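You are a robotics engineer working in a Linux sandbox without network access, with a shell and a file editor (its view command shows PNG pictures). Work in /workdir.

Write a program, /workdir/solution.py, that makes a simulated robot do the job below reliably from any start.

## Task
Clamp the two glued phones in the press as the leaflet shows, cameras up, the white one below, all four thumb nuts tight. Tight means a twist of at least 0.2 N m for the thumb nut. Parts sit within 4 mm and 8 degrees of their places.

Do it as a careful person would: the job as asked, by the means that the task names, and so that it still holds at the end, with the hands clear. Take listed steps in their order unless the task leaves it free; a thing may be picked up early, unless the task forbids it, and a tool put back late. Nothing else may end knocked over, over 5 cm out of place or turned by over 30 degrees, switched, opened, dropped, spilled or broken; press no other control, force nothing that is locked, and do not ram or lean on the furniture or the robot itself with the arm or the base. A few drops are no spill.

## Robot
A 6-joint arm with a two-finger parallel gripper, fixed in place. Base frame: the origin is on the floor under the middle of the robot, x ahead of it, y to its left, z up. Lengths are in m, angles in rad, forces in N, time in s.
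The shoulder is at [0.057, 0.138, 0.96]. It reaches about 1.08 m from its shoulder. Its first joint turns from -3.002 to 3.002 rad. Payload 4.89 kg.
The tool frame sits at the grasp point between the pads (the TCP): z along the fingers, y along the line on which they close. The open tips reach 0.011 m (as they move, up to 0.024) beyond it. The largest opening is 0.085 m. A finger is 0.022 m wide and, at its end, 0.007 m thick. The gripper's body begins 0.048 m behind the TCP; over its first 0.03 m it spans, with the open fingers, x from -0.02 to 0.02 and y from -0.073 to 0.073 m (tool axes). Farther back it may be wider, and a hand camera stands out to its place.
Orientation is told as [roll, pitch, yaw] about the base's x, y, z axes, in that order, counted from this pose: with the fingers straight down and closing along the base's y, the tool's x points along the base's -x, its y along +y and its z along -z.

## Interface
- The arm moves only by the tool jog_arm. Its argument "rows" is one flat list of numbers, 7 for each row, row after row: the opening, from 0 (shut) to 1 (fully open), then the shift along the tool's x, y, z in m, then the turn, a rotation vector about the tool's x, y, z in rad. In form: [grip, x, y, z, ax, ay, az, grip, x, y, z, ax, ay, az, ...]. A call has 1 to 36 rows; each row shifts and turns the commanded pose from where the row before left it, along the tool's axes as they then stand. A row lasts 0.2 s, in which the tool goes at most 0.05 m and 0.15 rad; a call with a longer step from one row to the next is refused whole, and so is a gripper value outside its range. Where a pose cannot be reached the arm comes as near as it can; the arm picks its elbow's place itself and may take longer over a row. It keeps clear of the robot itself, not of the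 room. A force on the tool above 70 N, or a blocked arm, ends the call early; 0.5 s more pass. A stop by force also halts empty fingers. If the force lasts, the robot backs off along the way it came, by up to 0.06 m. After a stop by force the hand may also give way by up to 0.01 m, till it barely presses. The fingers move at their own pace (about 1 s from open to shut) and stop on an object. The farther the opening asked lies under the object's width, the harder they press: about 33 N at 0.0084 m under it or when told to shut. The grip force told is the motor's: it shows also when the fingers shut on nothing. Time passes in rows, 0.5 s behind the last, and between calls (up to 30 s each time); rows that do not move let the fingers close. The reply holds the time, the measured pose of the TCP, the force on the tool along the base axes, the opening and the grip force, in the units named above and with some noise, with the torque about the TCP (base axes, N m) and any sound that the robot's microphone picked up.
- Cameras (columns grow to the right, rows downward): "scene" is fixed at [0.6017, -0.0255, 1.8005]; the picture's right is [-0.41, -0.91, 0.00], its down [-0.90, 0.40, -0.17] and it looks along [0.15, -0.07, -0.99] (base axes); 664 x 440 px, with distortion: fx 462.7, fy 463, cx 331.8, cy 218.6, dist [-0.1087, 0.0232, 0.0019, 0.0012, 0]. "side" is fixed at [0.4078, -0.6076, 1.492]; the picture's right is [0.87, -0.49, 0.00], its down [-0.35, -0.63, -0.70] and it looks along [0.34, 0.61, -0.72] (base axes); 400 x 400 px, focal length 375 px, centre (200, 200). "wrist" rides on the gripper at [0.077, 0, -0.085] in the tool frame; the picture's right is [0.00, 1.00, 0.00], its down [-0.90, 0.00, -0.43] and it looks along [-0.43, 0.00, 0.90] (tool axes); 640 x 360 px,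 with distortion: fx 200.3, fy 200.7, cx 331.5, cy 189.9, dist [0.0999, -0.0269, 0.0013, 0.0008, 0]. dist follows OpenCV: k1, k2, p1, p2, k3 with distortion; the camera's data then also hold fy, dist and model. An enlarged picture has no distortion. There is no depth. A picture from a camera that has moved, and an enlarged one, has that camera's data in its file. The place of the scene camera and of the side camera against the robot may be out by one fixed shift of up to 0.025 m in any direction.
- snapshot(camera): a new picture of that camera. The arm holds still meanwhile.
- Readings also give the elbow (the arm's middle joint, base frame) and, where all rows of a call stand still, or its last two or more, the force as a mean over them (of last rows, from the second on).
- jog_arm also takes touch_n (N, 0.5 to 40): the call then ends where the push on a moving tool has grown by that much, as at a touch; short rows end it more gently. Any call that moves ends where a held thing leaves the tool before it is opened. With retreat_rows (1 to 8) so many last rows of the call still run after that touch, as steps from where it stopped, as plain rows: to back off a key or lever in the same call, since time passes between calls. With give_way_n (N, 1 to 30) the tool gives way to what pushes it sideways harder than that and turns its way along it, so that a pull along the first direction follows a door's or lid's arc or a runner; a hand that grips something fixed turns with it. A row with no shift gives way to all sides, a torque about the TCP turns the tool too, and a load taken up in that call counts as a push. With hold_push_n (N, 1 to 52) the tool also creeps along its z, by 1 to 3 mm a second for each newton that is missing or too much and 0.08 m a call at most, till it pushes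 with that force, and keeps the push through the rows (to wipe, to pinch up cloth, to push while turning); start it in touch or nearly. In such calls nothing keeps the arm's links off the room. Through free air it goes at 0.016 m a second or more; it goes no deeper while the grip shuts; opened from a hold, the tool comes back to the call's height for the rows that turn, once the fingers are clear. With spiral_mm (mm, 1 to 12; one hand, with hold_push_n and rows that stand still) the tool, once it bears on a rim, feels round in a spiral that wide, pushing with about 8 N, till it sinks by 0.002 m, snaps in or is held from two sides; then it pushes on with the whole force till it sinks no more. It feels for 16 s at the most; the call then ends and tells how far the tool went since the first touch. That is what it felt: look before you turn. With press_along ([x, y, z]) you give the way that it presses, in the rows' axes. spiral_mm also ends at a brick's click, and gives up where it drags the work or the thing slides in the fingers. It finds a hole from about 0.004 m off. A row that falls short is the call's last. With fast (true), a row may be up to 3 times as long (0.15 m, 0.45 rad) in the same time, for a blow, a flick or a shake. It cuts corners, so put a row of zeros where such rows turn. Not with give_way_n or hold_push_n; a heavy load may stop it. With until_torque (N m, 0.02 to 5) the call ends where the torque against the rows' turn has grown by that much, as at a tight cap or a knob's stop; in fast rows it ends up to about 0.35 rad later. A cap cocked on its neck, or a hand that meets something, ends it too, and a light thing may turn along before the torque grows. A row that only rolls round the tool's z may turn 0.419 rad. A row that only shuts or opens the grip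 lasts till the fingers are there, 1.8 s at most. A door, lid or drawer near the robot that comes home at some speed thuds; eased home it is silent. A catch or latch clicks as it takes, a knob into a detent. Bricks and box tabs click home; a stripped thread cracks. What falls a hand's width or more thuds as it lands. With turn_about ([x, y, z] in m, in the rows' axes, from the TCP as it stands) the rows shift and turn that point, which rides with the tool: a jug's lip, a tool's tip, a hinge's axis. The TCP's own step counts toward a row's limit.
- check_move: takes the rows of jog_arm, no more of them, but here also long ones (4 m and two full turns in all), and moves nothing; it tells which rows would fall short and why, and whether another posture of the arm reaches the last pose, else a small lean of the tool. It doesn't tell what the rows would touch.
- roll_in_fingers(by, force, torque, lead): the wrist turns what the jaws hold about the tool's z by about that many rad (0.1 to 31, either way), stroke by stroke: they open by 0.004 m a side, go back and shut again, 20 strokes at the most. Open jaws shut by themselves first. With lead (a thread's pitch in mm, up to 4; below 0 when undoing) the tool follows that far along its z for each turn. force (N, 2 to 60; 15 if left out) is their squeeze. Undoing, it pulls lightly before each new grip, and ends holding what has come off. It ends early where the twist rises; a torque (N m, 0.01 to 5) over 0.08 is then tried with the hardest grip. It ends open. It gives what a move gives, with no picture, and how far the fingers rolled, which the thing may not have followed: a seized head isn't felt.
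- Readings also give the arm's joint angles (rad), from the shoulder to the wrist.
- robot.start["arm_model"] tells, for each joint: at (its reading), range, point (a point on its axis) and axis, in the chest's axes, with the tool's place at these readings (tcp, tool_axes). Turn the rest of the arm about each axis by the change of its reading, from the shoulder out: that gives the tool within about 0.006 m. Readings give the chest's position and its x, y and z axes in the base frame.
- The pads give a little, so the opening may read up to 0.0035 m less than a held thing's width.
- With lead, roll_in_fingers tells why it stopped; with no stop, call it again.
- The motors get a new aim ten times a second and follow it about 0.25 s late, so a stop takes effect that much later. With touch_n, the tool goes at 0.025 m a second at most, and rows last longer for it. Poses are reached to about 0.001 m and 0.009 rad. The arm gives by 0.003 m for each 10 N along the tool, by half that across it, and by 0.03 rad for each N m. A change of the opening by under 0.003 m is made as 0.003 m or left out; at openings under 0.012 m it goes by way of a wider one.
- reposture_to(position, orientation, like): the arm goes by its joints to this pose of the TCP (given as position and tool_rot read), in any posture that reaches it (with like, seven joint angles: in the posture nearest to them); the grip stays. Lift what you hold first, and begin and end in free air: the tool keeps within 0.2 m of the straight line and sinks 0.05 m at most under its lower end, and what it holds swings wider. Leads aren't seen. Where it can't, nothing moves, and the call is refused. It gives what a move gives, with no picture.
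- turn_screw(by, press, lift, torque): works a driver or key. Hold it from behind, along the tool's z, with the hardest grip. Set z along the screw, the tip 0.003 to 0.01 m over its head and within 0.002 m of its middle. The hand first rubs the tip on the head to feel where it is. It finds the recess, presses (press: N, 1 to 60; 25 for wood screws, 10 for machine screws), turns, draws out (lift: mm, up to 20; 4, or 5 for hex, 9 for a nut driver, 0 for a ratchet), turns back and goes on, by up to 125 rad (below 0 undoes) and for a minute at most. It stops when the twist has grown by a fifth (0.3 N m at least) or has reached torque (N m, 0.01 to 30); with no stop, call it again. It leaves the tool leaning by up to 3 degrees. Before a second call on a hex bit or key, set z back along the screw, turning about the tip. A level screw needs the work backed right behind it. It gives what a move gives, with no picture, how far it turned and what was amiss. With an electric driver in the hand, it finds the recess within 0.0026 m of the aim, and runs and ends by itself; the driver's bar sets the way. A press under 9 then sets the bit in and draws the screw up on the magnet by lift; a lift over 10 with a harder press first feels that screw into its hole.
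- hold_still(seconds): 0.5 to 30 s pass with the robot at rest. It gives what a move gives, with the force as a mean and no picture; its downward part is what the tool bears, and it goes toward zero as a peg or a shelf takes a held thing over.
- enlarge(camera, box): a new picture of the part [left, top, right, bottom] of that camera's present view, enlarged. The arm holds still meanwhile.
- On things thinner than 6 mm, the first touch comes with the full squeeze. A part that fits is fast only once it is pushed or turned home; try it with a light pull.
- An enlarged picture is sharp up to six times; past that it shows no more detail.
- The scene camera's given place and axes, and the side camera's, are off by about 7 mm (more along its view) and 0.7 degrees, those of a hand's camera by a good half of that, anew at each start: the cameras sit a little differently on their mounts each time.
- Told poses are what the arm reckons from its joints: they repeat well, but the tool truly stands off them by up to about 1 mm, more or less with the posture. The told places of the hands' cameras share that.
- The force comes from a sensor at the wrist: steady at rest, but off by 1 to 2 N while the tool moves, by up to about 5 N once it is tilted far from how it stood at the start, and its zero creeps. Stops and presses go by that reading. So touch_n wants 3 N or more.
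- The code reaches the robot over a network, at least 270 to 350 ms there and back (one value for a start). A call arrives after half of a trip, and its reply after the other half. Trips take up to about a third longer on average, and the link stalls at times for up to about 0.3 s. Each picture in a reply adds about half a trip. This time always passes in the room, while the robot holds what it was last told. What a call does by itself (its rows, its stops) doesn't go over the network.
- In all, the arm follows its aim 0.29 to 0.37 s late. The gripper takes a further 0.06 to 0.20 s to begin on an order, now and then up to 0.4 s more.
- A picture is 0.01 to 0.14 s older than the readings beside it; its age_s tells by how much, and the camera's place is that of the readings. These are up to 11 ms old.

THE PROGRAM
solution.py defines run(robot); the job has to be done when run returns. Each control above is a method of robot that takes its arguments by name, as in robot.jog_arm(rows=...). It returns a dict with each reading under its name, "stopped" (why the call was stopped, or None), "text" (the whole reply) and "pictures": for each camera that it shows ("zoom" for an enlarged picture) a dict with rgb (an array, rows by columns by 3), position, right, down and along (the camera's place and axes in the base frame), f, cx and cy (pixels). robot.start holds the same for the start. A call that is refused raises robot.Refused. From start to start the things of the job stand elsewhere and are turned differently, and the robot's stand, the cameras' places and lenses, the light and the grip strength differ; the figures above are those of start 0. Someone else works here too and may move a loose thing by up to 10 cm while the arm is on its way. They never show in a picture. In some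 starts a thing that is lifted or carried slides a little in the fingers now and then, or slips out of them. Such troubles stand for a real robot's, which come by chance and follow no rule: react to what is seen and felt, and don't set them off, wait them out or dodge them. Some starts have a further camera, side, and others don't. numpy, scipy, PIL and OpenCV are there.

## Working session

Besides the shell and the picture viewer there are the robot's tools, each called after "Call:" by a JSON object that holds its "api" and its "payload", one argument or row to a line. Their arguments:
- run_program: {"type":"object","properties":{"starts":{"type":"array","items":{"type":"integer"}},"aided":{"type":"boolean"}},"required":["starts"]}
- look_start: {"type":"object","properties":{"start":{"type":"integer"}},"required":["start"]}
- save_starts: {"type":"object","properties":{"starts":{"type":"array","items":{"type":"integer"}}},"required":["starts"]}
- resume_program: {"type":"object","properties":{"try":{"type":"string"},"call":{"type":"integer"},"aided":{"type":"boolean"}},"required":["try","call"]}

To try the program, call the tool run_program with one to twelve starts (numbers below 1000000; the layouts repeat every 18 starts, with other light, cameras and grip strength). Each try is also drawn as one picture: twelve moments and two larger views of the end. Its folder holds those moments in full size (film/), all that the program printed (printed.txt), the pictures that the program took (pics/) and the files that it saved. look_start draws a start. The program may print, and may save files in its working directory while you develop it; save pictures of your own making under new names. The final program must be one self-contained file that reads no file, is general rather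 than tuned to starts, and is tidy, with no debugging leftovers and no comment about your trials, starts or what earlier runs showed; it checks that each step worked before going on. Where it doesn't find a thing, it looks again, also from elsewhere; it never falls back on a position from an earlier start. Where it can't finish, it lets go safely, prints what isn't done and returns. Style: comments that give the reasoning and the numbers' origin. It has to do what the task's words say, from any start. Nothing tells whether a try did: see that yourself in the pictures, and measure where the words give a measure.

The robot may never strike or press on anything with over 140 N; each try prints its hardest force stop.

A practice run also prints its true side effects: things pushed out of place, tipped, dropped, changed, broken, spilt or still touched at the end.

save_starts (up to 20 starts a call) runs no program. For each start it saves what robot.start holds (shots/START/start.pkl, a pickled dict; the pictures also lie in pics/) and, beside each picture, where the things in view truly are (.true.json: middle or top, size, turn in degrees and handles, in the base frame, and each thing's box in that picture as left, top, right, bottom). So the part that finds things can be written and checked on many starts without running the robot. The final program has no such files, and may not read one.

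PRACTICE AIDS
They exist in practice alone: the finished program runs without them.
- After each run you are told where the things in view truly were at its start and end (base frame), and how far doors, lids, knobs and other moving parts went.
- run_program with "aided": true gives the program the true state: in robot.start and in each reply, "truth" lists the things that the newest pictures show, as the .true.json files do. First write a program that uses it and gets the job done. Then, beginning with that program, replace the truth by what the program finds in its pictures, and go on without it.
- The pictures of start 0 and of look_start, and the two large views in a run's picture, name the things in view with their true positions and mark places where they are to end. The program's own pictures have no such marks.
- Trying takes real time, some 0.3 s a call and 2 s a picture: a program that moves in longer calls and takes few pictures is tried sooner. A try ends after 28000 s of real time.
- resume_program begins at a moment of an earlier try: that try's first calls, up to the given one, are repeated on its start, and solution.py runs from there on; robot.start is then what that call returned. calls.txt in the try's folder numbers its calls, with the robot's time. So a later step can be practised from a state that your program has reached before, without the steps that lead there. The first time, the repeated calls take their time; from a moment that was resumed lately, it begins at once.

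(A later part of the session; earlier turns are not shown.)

```bash
cd /workdir && ls && wc -l parts/*.py solution.py
```

```text
build.py
dev.py
dev0.py
ev.sh
exp_survey.py
fit0.py
mont.py
motion.py
mount0.npy
parts
parts_v1
parts_v2
parts_v3
parts_v4
pics
runs
shots
solution.py
solution_010.py
start0
stats.py
t1.py
t10.py
t11.py
t12.py
t13.py
t14.py
t15.py
t2.py
t20.py
t21.out
t21.py
t22.py
t23.py
t3.py
t30.py
t31.py
t4.py
t4b.py
t5.py
t6.py
t7.py
t8.py
t9.py
v
x0.npy
x1.py
x2.py
xcentre.py
xcentre2.py
xchaos.py
xflip.py
xreach.py
xtight.py
   244 parts/10_geometry.py
    44 parts/15_debug.py
   202 parts/20_vision.py
   323 parts/30_finding.py
   181 parts/40_arm.py
   157 parts/50_room.py
   438 parts/60_bench.py
   588 parts/70_job.py
  2189 solution.py
  4366 total
```

```bash
cd /workdir && cat parts/70_job.py
```

```text
# ---------------------------------------------------------------- the job

SQUEEZE = 9 * MM                     # an opening this far under the width gives the full 33 N
STROKE = 2.9                         # the last joint's angle at each end of a turning stroke
SIDE_FORCE = 2.5                     # the hand yields to a nut: the loose press slides at 10 N
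SNUG_TORQUE = 0.12                   # a nut runs free with 0.03 N m
TIGHT_TORQUE = 0.24                  # 0.2 N m is asked for; the rest is for the sensor's error
NOTCHES = 6                          # a nut is felt so often from one of its eight ribs to the next
NOTCH = 45 * DEG / NOTCHES
SPARE_TRIES = 12                     # for each step of the leaflet
# The parts have about 1 mm of play in the press, and the tool may truly stand 1 mm off. So a
# part that is blocked is measured anew, and then tried this far to each side.
RETRIES = in_mm((0, 0, 0), (0, 0, 0), (0, 1, 0), (0, -1, 0), (1, 0, 0), (-1, 0, 0))


def turns(kind):
    """In how many ways round a part fits its seat."""
    return 36 if kind.round else 1 if kind in PHONES else 2


def is_seated(part, seat):
    """Has a part that slipped out fallen into its place, or a nut onto its stud?"""
    kind, local = part.kind, inverse(seat) @ part.frame
    twist = wrap(turns(kind) * yaw_of(local)) / turns(kind) * (not kind.round)
    above = STUD_SIZE[2] if kind is NUT else 2 * MM
    return (np.hypot(*local[:2, 3]) < 2.5 * MM and -2 * MM < local[2, 3] < above
            and max(lean_of(local), abs(twist)) < 4 * DEG)


class Job(Bench):
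    """The steps of the leaflet."""

    def __init__(self, robot):
        super().__init__(robot)
        self.grasp = None                # the one that holds the held part
        self.tried = []                  # the hand's poses at all grasps so far
        self.knocked = False             # a heavy part may have hit the pins
        self.tight = {}                  # for each nut, as it was last felt

    def assemble(self):
        self.calibrate()
        self.survey()
        self.mount(PIN, [self.press @ pose(hole) for hole in PIN_HOLES])
        height = BASE_SIZE[2]
        for kind in (PAD, WHITE, PAD, GREEN, PAD, PLATE):
            self.mount(kind, [self.press @ flat(0, 0, height)])
            height += kind.size[2]
        for kind in (SLEEVE, NUT):
            self.mount(kind, [self.press @ flat(*stud, height) for stud in STUDS])
            height += kind.size[2]
        # Crosswise until none turns any more: a nut may go on once the others share its load.
        for _ in range(4):
            turned = [self.tighten(nut) for nut in self.fitted(NUT)]
            if not any(turned):
                break
        if not all(self.tight.values()):
            raise Trouble("a nut did not come tight")

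    def mount(self, kind, seats):
        """Fill these seats with parts of a kind, starting anew after each mishap."""
        for _ in range(len(seats) + SPARE_TRIES):
            log("=== mount", kind.name, "real %.0f" % (_time.time() - _DBG["t0"]))  #DBG
            part = self.choose(kind, seats)
            seats.sort(key=lambda seat: not is_seated(part, seat))
            if not is_seated(part, seats[0]):
                done = self.fetch(part) and self.install(seats[0])
            elif kind is NUT:
                log("fell onto its stud")  #DBG
                done = self.resume_nut(part, seats[0])
            else:
                log("fell into its seat")  #DBG
                self.loose.remove(part)
                done = True
            if done:
                self.mounted.append(Part(kind, seats.pop(0)))
            if self.knocked and not self.missing(kind):
                self.check_pins()
            if not seats:
                return
        raise Trouble(f"a {kind.name} could not be brought to its place")

    def fitted(self, kind):
        return [part for part in self.mounted if part.kind is kind]

    def left_to_do(self):
        steps = [("fit", KIT[kind] - len(self.fitted(kind)), kind) for kind in KIT]
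        steps.append(("tighten", KIT[NUT] - sum(self.tight.values()), NUT))
        return ", ".join(f"{verb} {count} x {kind.name}" for verb, count, kind in steps if count)

    def withdraw(self):
        """Put down whatever is still held, and take the hand away."""
        try:
            if self.holds():
                self.set_aside()
            self.let_go()
            self.park(self.arm.aim[:3, 3] if self.press is None else self.press[:3, 3])
        except (Trouble, self.robot.Refused) as trouble:
            self.arm.grip(self.arm.width() + FINGER_PLAY)
            print(f"The hand has let go, but could not be withdrawn: {trouble}.")

    # ---- taking a part

    def choose(self, kind, seats):
        """The part of a kind to take next: one that has strayed, else the nearest."""
        while self.missing(kind) and self.search(kind, seats):
            pass
        parts = [part for part in self.loose if part.kind is kind]
        if not parts:
            raise Trouble(f"no {kind.name} is to be found")
        shoulder = pose(self.arm.shoulder)
        return min(parts, key=lambda part: (not part.strayed, apart(part.frame, shoulder)))

    def plan_grasp(self, part):
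        """The best grasp, and rather not one that has been tried before."""
        def repeats(hand):
            return any(np.abs(hand - other).max() < 0.3 and apart(hand, other) < 12 * MM
                       for other in nearby)

        nearby = [hand for hand in self.tried if np.linalg.norm(hand[:3, 3] - part.middle()) < 0.1]
        options = list(grasps(part)) if lean_of(part.frame) < 1 * DEG else []
        if part.strayed:
            options += [option._replace(cost=option.cost + 5) for option in grasps_anyhow(part)]
        return self.best((option._replace(cost=option.cost + 12 * repeats(option.hand))
                          for option in options), around=part)

    def sight(self, part, leeway):
        """Measure a part where it is expected. Gives whether it is there."""
        kind = part.kind
        view = self.look(part.outline(), leeway * (1.5 if kind.round else 3.5))
        frame, score = refine(view, kind, part.frame, leeway, 0.5 * MM)
        log("sight", kind.name, round(score, 2), show(inverse(part.frame) @ frame), sketch(view, [(kind, frame)], "see " + kind.name))  #DBG
        # Pads and sleeves fit to 0.85 and more; glare hides a part of the others' edges.
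        if score < (0.7 if kind in (PAD, SLEEVE) else 0.5):
            self.forget(part)
            return False
        frame[2, 3] = part.frame[2, 3]
        part.frame = frame
        part.note_lens(view)
        return True

    def overlook(self, part, grasp):
        """A place over the mat, where nothing tall stands, from which a part is seen."""
        local = apply(inverse(self.press), part.frame[:3, 3])
        local[:2] = np.clip(local[:2], self.mat[0] - [0, 0.1], self.mat[1] - [0, 20 * MM])
        hand = self.aloft(hand_pose(apply(self.press, local), 0))
        way = part.frame[:2, 3] - hand[:2, 3]
        yaw = self.arm.bearing(hand[:3, 3]) if grasp is None else yaw_and_lean(grasp.hand)[0]
        if np.linalg.norm(way) > 30 * MM:
            yaw = np.arctan2(way[1], way[0])
        hand = hand_pose(hand[:3, 3], yaw)
        last = self.arm.posture(hand)[2]
        return hand @ flat(0, 0, 0, np.clip(last, -ROLL_LIMIT, ROLL_LIMIT) - last)

    def fetch(self, part):
        """Pick up a part. It may have been moved meanwhile, so it is sighted on the way down."""
        if part.strayed:
            return self.retrieve(part)
        self.rise()
        self.arm.opening = part.kind.width + FINGER_PLAY
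        self.travel(self.overlook(part, self.plan_grasp(part)))
        if not self.sight(part, 12 * MM):
            return False
        grasp = self.plan_grasp(part)
        if grasp is None:
            self.shove(part)
            return False
        self.come_down(raised(grasp.hand, 38 * MM))
        before = part.frame
        if not self.sight(part, 5 * MM):
            return False
        if apart(before, part.frame) > 4 * MM or angle_between(before, part.frame) > 4 * DEG:
            return False
        grasp = grasp._replace(hand=part.frame @ inverse(before) @ grasp.hand)
        self.go(raised(grasp.hand, 22 * MM))
        return self.pick_up(part, grasp, [grasp.hand])

    def retrieve(self, part):
        """Pick up a part that a search has just measured, however it lies."""
        grasp = self.plan_grasp(part)
        if grasp is None:
            self.shove(part)
            return False
        start = self.arm.within_reach(backed(grasp.hand, 35 * MM))
        self.arm.opening = grasp.width + FINGER_PLAY
        try:
            self.travel(start)
        except OutOfReach:
            self.tried.append(grasp.hand)
            return False
        return self.pick_up(part, grasp, [start, grasp.hand])

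    def come_down(self, hand):
        if apart(hand, self.arm.aim) > 15 * MM or angle_between(hand, self.arm.aim) > 45 * DEG:
            self.travel(hand)
        self.go(hand)

    def shove(self, part):
        """Slide a part that is out of reach or hemmed in to where it can be gripped."""
        kind, before, points, others = part.kind, part.frame, part.cloud(), self.solids(but=part)
        least = np.minimum(clearances(points, others).min(1) - 0.5 * MM, 3 * MM)
        yaws = yaw_of(before) + np.arange(0, 360, 30 if kind.round else 90) * DEG
        for distance, way in product(in_mm(30, 50, 70, 90, 110), map(heading, yaws)):
            sweep = np.vstack([points + way * gone for gone in np.linspace(8 * MM, distance, 8)])
            if ((clearances(sweep, others).min(1) < least).any()
                    or self.off_mat(points + way * distance) > max(self.off_mat(points), 0)):
                continue
            # Two fingers apart push it straight.
            spacing = round(0.35 * np.ptp(points @ np.cross(UP, way)), 3) * (not kind.round)
            push = self.best(pushes(points, way, spacing))
            part.frame = shifted(before, way * distance)
            grasp = push and self.plan_grasp(part)
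            if grasp and self.arm.posture(grasp.hand)[0] > 30 * MM:
                log("shove", distance, way)  #DBG
                self.push(push, way, distance)
                if part.strayed:
                    self.forget(part)
                return
            part.frame = before
        raise Trouble(f"there is no room to grip a {kind.name}")

    def push(self, start, way, distance):
        """Come down behind a thing and push it gently along."""
        self.rise()
        self.arm.opening = start.width
        self.travel(start.hand)
        self.go(raised(start.hand, 38 * MM))
        if not self.arm.move(start.hand, step=5 * MM, touch_n=7):
            self.arm.move(shifted(start.hand, way * (distance + PUSH_GAP)), step=5 * MM, touch_n=12)
        log("shoved", self.arm.reading["stopped"], self.arm.reading["contact_force"])  #DBG
        self.go(shifted(self.arm.aim, -5 * MM * way))

    def take_hold(self, part, grasp, approach):
        """Feel the way in through the poses of `approach` and grip. Gives whether it holds."""
        arm, kind = self.arm, part.kind
        self.tried.append(grasp.hand)
        if any(arm.move(hand, step=5 * MM, touch_n=7) for hand in approach):
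            log("blocked", np.round(change(grasp.hand, arm.aim)[:3] / MM, 1), arm.reading["contact_force"])  #DBG
            self.go(backed(arm.aim, 20 * MM))
            self.forget(part)
            return False
        arm.grip(grasp.width - SQUEEZE if grasp.square else 0)
        # The fingers centre and square the part; only the hand's other errors stay with it.
        error = change(arm.measured(), grasp.hand) * [1, 0, 1, 0, 1, 0]
        self.loose.remove(part)
        self.held, part.frame = part, nudge(error) @ inverse(grasp.hand) @ part.frame
        if kind.reversible and part.frame[2, 2] > 0:
            part.frame = kind.turned_over(part.frame)
        self.grasp = grasp._replace(square=grasp.square and abs(arm.width() - grasp.width) < 4 * MM)
        log("gripped", arm.width(), self.grasp.square, show(part.frame), arm.reading["contact_force"])  #DBG
        return self.holds() or self.lose()

    def pick_up(self, part, grasp, approach):
        if not self.take_hold(part, grasp, approach):
            return False
        # One that has strayed may be wedged, and is not to be torn out.
        if part.strayed and self.arm.move(raised(self.arm.aim, 35 * MM), step=5 * MM, touch_n=25):
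            return self.lose()
        self.rise()
        return self.holds() or self.lose()

    def lose(self):
        """Give up the held part: where it is now has to be found out."""
        log("LOST", self.held.kind.name, self.arm.width(), show(inverse(self.press) @ self.arm.measured()), (self.arm.reading["stopped"] or "")[:60])  #DBG
        self.clue = apply(self.arm.measured(), self.held.middle())
        self.knocked |= not self.held.kind.round
        self.let_go()
        return False

    def let_go(self, retreat=0.0):
        self.arm.grip(max(self.arm.width(), self.grasp.width if self.held else 0) + FINGER_PLAY)
        self.held = None
        if retreat:
            self.go(backed(self.arm.aim, retreat), step=15 * MM)
        self.rise()

    # ---- placing a part

    def measure_held(self):
        """Look how the part sits in the fingers now. Gives whether it was made out."""
        part, kind = self.held, self.held.kind
        shape = SQUEEZED_PAD if kind is PAD else kind
        margin = 6 * MM if kind.round else 15 * MM
        view = self.look(apply(self.arm.measured(), part.outline()), margin)
        hand = self.hand_in(view)
        expected, pivot = hand @ part.frame, hand @ pose((0, 0, tip_reach(kind.width) - 5 * MM))
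        yaw = 0 if kind.round else 0.05
        slide = 8 * MM if kind.round else 20 * MM
        frame, share = fit([view], shape, expected, [slide, 1 * MM, 4 * MM, 0.01, 0.2, yaw], pivot,
                           grid(x=(-slide, slide, 1 * MM), z=(-3 * MM, 9 * MM, 1.5 * MM),
                                pitch=(-0.48, 0.48, 0.04)))
        log("held", kind.name, round(share, 2), show(inverse(pivot) @ frame @ inverse(expected) @ pivot))  #DBG
        # A small part's distance shows poorly, a ribbed nut's least of all. So unless the part
        # has plainly slid, its depth in the fingers is taken to be the same as before.
        spread = [1 * MM, 1 * MM, 0.2 * MM, 0.005, 0.01, yaw]
        steady, steady_share = fit([view], shape, expected, spread, pivot)
        if steady_share > share - (0.2 if kind is NUT else 0.06):
            frame, share = steady, steady_share
        log("  steady", round(steady_share, 2), show(inverse(pivot) @ steady @ inverse(expected) @ pivot), sketch(view, [(shape, frame)], "held " + kind.name))  #DBG
        if share < 0.4:
            return False
        part.frame = inverse(hand) @ frame
< truncated lines 302-303 >
...sures
        return True

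    def plan_place(self, seat):
        """The hand's pose that puts the held part on a seat, in any turn that suits the part."""
        part, kind = self.held, self.held.kind
        hands = [seat @ flat(0, 0, 0, yaw) @ inverse(part.frame)
                 for yaw in np.linspace(0, 2 * np.pi, turns(kind), endpoint=False)]
        # A nut has to turn about the tool's axis, and the first stroke is to be a long one.
        off_axis = hand_lean(hands[0]) > 3 * DEG or abs(part.frame[0, 3]) > 2.5 * MM
        if not self.grasp.square or kind is NUT and off_axis:
            return None
        place = self.best(Option(hand, 3 * self.arm.posture(hand)[2] * (kind is NUT), kind.width)
                          for hand in hands)
        return place and place.hand

    def install(self, seat):
        """Bring the held part to its seat and let go. Gives whether it is there."""
        kind = self.held.kind
        for offset in RETRIES:
            hand = self.plan_place(seat)
            if hand is None:
                break
            self.travel(hand)
            if not self.holds():
                return self.lose()
            if not self.measure_held():
                break
            hand = self.plan_place(seat @ pose(offset))
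            if hand is None:
                break
            if angle_between(hand, self.arm.aim) > 15 * DEG:
                self.travel(hand)
            if self.insert(hand, seat):
                self.let_go()
                return self.confirm(kind, seat)
            if not self.holds():
                return self.lose()
            self.knocked |= not kind.round
        self.set_aside()
        return False

    def insert(self, hand, seat):
        """Lower the held part into the press. Gives whether it has come home."""
        def short():
            return (arm.measured() - hand)[2, 3]

        arm, kind = self.arm, self.held.kind
        mouth = self.level + (BASE_SIZE[2] if kind is PIN else STUD_SIZE[2]) - seat[2, 3]
        if self.holds():
            arm.settle(raised(hand, mouth + 5 * MM), self.held.frame[:3, 3])
        if not self.holds():
            return False
        if kind is NUT:
            return self.start_nut(raised(hand, mouth)) and self.run_nut_down(seat)
        # A flat part that catches by one end turns in the fingers at about 5 N; the round
        # ones need more to ride in over their chamfers.
        arm.move(raised(hand, -1.5 * MM), step=4 * MM, touch_n=10 if kind.round else 4)
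        log("insert short %.1f" % (short() / MM), (arm.reading["stopped"] or "")[:50], arm.reading["contact_force"], arm.width())  #DBG
        if kind.round and self.holds() and short() > mouth - 4 * MM:
            down = (-UP @ arm.aim[:3, :3]).tolist()
            arm.send([arm.aim] * 2, hold_push_n=10, spiral_mm=2.5, press_along=down)
            log("spiral short %.1f" % (short() / MM), np.round((arm.measured() - hand)[:2, 3] / MM, 1), arm.reading["text"][:400])  #DBG
        return self.holds() and short() < 3.5 * MM

    def confirm(self, kind, seat):
        """Has a part stayed on its seat as the hand went away?"""
        share = tint_share(self.look(apply(seat, kind.body), 10 * MM), kind, seat)
        log("confirm %.2f" % share)  #DBG
        if share < 0.3:
            self.clue = seat[:3, 3]
        return share >= 0.3

    def check_pins(self):
        """Push upright a pin that was knocked askew in its hole, or fit it anew if it is gone."""
        self.knocked = False
        for pin in self.fitted(PIN):
            for _ in range(3):
                frame = self.measure_pin(pin.frame)
                if frame is None:
                    self.mounted.remove(pin)
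                    self.clue = pin.middle()
                    self.mount(PIN, [pin.frame])
                    break
                top = apply(frame, np.vstack(drum(*in_mm(5, 44, 54, 0))))
                off = (top.mean(0) - pin.frame[:3, 3]) * [1, 1, 0]
                distance = np.linalg.norm(off)
                # A pin that leans lets the stack stand off by as much again, and 1 mm more;
                # pushed upright, it takes the stack back with it.
                start = distance > 2 * MM and self.best(pushes(top, -off / distance, 0.0))
                if not start:
                    break
                log("straighten", np.round(off / MM, 1))  #DBG
                self.push(start, -off / distance, distance)

    def measure_pin(self, seat):
        """How a pin stands in its hole, seen from outside the press; None if it is not there."""
        inward = np.arctan2(*(self.press - seat)[1::-1, 3])
        stand = self.best(
            Option(self.aloft(hand_pose(seat[:3, 3], inward + by)), 6 * abs(by), FULL_OPENING)
            for by in np.arange(-60, 61, 20) * DEG)
        if stand is None:
            raise Trouble("there is no room to look at a stop pin")
        self.rise()
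        self.arm.opening = FULL_OPENING
        self.travel(stand.hand)
        view = self.look(apply(seat, PIN.body), 15 * MM)
        view.hide(apply(seat, np.vstack(drum(*in_mm(9, 0, 14, 0)))))
        frame, share = fit([view], PIN, seat, [0.5 * MM, 0.5 * MM, 0, 0.1, 0.1, 0], seat,
                           grid(roll=(-0.2, 0.2, 0.02), pitch=(-0.2, 0.2, 0.02)))
        log("pin check %.2f tint %.2f lean %.1f" % (share, tint_share(view, PIN, frame), lean_of(frame) / DEG), np.round((apply(frame, 49 * MM * UP) - seat[:3, 3])[:2] / MM, 1), sketch(view, [(PIN, frame)], "pin"), check_truth(Part(PIN, frame)))  #DBG
        return frame if share > 0.4 else None

    def free_spots(self, kind):
        """The roomiest spots of the mat within easy reach, each with a cost for want of room."""
        ticks = [np.arange(low + 50 * MM, high - 40 * MM, 20 * MM) for low, high in self.mat.T]
        spots = np.array([spot for spot in apply(self.press, list(product(*ticks, [0])))
                          if self.arm.posture(hand_pose(spot, 0))[0] > 70 * MM])
        # The mat's front edge is near the bench's, and what tips over may roll.
        front = apply(inverse(self.press), spots)[:, 1] - self.mat[0, 1]
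        room = np.minimum(clearances(spots + 3 * MM * UP, self.solids()).min(0), 0.8 * front)
        return [(spots[i], max(0, kind.size[0] / 2 + 40 * MM - room[i]) / (5 * MM))
                for i in np.argsort(-room)[:25]]

    def set_aside(self):
        """Put the held part down on a free spot of the mat, from where it is taken anew."""
        part, kind, sure = self.held, self.held.kind, self.grasp.square
        width = round(self.arm.width(), 3)
        self.rise()
        options = (Option(shifted(rest.hand, spot), rest.cost + cost, width)
                   for rest, (spot, cost) in product(rests(part, width), self.free_spots(kind)))
        place = self.best(options, load=part.cloud())
        if place is None:
            raise Trouble(f"there is no room to set down a {kind.name}")
        self.travel(place.hand)
        if self.holds():
            self.go(raised(place.hand, 20 * MM if sure else 70 * MM))
        if not self.holds():
            self.lose()
            return
        self.arm.move(raised(place.hand, -4 * MM if sure else -25 * MM), step=4 * MM, touch_n=6)
        frame, short = place.hand @ part.frame, (self.arm.measured() - place.hand)[2, 3]
        log("set aside short %.1f lean %.0f at" % (short / MM, lean_of(frame) / DEG), np.round((inverse(self.press) @ frame)[:3, 3] / MM), self.holds())  #DBG
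        self.loose.append(Part(kind, flat(*frame[:2, 3], self.level, yaw_of(frame))))
        self.loose[-1].lens_evidence = part.lens_evidence
        if not (sure and self.holds() and lean_of(frame) < 1 * DEG and abs(short) < 4 * MM):
            self.forget(self.loose[-1])
        self.let_go(retreat=40 * MM)

    # ---- the nuts

    def screwed(self, angle, pitch=THREAD_PITCH):
        """The hand's pose after a roll that follows a thread."""
        return self.arm.aim @ flat(0, 0, pitch * angle / (2 * np.pi), angle)

    def stroke(self, end, pitch=THREAD_PITCH):
        """Poses that roll the hand until its last joint is at `end`."""
        angle = end - self.arm.posture(self.arm.aim)[2]
        count = int(abs(angle) / 0.41) + 1
        return [self.screwed(angle * (done + 1) / count, pitch) for done in range(count)]

    def hover_over(self, nut):
        """Bring the open hand over a nut on its stud. Gives a grasp that leaves room to turn."""
        options = (option._replace(cost=self.arm.posture(option.hand)[2])
                   for option in grasps(nut) if hand_lean(option.hand) < 1 * DEG)
        grasp = self.best(options, around=nut)
        if grasp is None:
            raise Trouble("there is no room to grip a nut on its stud")
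        self.rise()
        self.arm.opening = NUT.width + FINGER_PLAY
        self.travel(grasp.hand)
        self.go(raised(grasp.hand, 18 * MM))
        return grasp

    def resume_nut(self, nut, seat):
        """Screw on a nut that has fallen onto a stud. Gives whether it is snug."""
        nut.frame = flat(*seat[:2, 3], nut.frame[2, 3])
        grasp = self.hover_over(nut)
        if not self.take_hold(nut, grasp, [grasp.hand]):
            return False
        if not (self.start_nut(grasp.hand) and self.run_nut_down(seat)):
            return self.install(seat)
        self.let_go()
        return True

    def start_nut(self, tip):
        """Set the held nut on its stud's tip and give it a turn. Gives whether the thread took."""
        arm = self.arm
        arm.move(raised(tip, -5 * MM), step=2 * MM, touch_n=6)
        log("nut sunk %.1f" % ((tip - arm.measured())[2, 3] / MM), arm.reading["contact_force"])  #DBG
        if self.holds():
            arm.send(self.stroke(STROKE), give_way_n=SIDE_FORCE, until_torque=SNUG_TORQUE)
        log("first stroke sunk %.1f" % ((tip - arm.measured())[2, 3] / MM), arm.reading["stopped"], arm.reading["contact_force"])  #DBG
        pulled = self.holds() and arm.move(raised(arm.aim, 6 * MM), step=1.5 * MM, touch_n=4)
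        log("pull sunk %.1f" % ((tip - arm.measured())[2, 3] / MM), bool(pulled), arm.reading["contact_force"])  #DBG
        return bool(pulled) and self.holds()

    def regrip(self, end):
        """Let go of a nut on its stud, roll the last joint to `end` and grip again."""
        self.arm.grip(NUT.width + FINGER_PLAY)
        self.arm.send(self.stroke(end, pitch=0))
        self.arm.grip(NUT.width - SQUEEZE, give_way_n=SIDE_FORCE)

    def turn_nut(self, end, **guards):
        """A whole stroke that ends at `end`. Gives why it stopped."""
        self.regrip(-end)
        return self.holds() and self.arm.send(self.stroke(end), give_way_n=SIDE_FORCE, **guards)

    def run_nut_down(self, seat):
        """Turn a started nut, stroke by stroke, until it is snug on its sleeve."""
        arm, stops, count = self.arm, 0, 0
        above = NUT.tip_height + tip_reach(NUT.width)
        # However it has slid in the fingers, a started nut is at least 3 mm down its stud.
        height = min(arm.aim[2, 3], self.level + STUD_SIZE[2] - 3 * MM + above)
        arm.grip(NUT.width + FINGER_PLAY)
        arm.move(hand_pose([*seat[:2, 3], height], yaw_and_lean(arm.aim)[0]))
        # A grip centres the hand along one line only, so one is taken square to the strokes'.
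        self.regrip(np.pi / 2 - STROKE)
        log("centred", np.round((arm.measured() - seat)[:2, 3] / MM, 1), arm.reading["contact_force"], arm.width())  #DBG
        while count < 12 and stops < 3 and self.holds():
            stopped = self.turn_nut(STROKE, until_torque=SNUG_TORQUE)
            log("stroke", count, "short %.1f" % ((arm.measured()[2, 3] - seat[2, 3] - above) / MM), np.round((arm.measured() - seat)[:2, 3] / MM, 1), arm.reading["contact_force"], arm.width(), "lean %.1f" % (hand_lean(arm.measured()) / DEG), (stopped or "")[:50])  #DBG
            if stopped and arm.measured()[2, 3] < seat[2, 3] + above + 3 * MM:
                return True
            count, stops = count + 1, stops + bool(stopped)
        # It binds on the way, or never meets the sleeve: take it off again.
        for _ in range(count + 1 if self.holds() else 0):
            log("undo")  #DBG
            self.turn_nut(-STROKE)
        return False

    def tighten(self, nut):
        """Turn a snug nut as far as it goes, and note if it is tight. Gives whether it turned."""
        arm, felt = self.arm, []
        if arm.move(self.hover_over(nut).hand, step=4 * MM, touch_n=7):
            raise Trouble("the fingers did not get round a nut")
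        for _ in range(3):
            self.tight[nut], widths = self.twist_home()
            felt += widths
            if self.tight[nut]:
                break
            arm.grip(NUT.width + FINGER_PLAY)
            arm.send(self.stroke(-STROKE, pitch=0))
        self.let_go()
        # While a nut stands still, the opening repeats from rib to rib.
        return any(abs(one - other) > 1 * MM for one, other in zip(felt, felt[NOTCHES:]))

    def twist_home(self):
        """One slow stroke with the hardest grip. Gives whether the nut is tight, and the openings.

        Friction on the sleeve alone can take 0.5 N m, so the twist does not tell that a nut is
        home. It is once it stands still: rib after rib then forces the fingers 2 mm apart.
        """
        arm = self.arm
        idle = arm.reading["moment"][2]
        arm.grip(0, give_way_n=SIDE_FORCE)
        twists, widths, last_rib = [], [arm.width()], -np.inf
        log("tighten: idle", idle, "grip", arm.reading["gripper_force"], widths)  #DBG
        trace = []  #DBG
        for notch in range(int((STROKE - arm.posture(arm.aim)[2]) / NOTCH)):
            if arm.send([self.screwed(NOTCH)] * 3):
                log("tighten stopped", arm.reading["stopped"], trace)  #DBG
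                break
            twists.append(arm.reading["moment"][2] - idle)
            widths.append(arm.width())
            trace.append("%.0f/%.0f" % (100 * twists[-1], 1e4 * arm.width() - 240))  #DBG
            if "crack" in arm.reading["text"]: log("CRACK", arm.reading["text"])  #DBG
            if widths[-2] <= min(widths) + 1 * MM < widths[-1]:
                if notch - last_rib <= NOTCHES and max(twists[-NOTCHES:]) > TIGHT_TORQUE:
                    log("tight", *trace, arm.reading["position"], arm.reading["contact_force"])  #DBG
                    return True, widths
                last_rib = notch
        log("tighten stroke over", *trace)  #DBG
        return False, widths


def run(robot):
    job = Job(robot)
    try:
        job.assemble()
        print("The phones are clamped and all four nuts are tight.")
    except (Trouble, robot.Refused) as trouble:
        print(f"Not finished: {trouble}. Left to do: {job.left_to_do()}.")
    final_truth(job)  #DBG
    job.withdraw()
    print("real %.0f sim %.0f" % (_time.time() - _DBG["t0"], job.arm.reading["time_s"]))  #DBG
```

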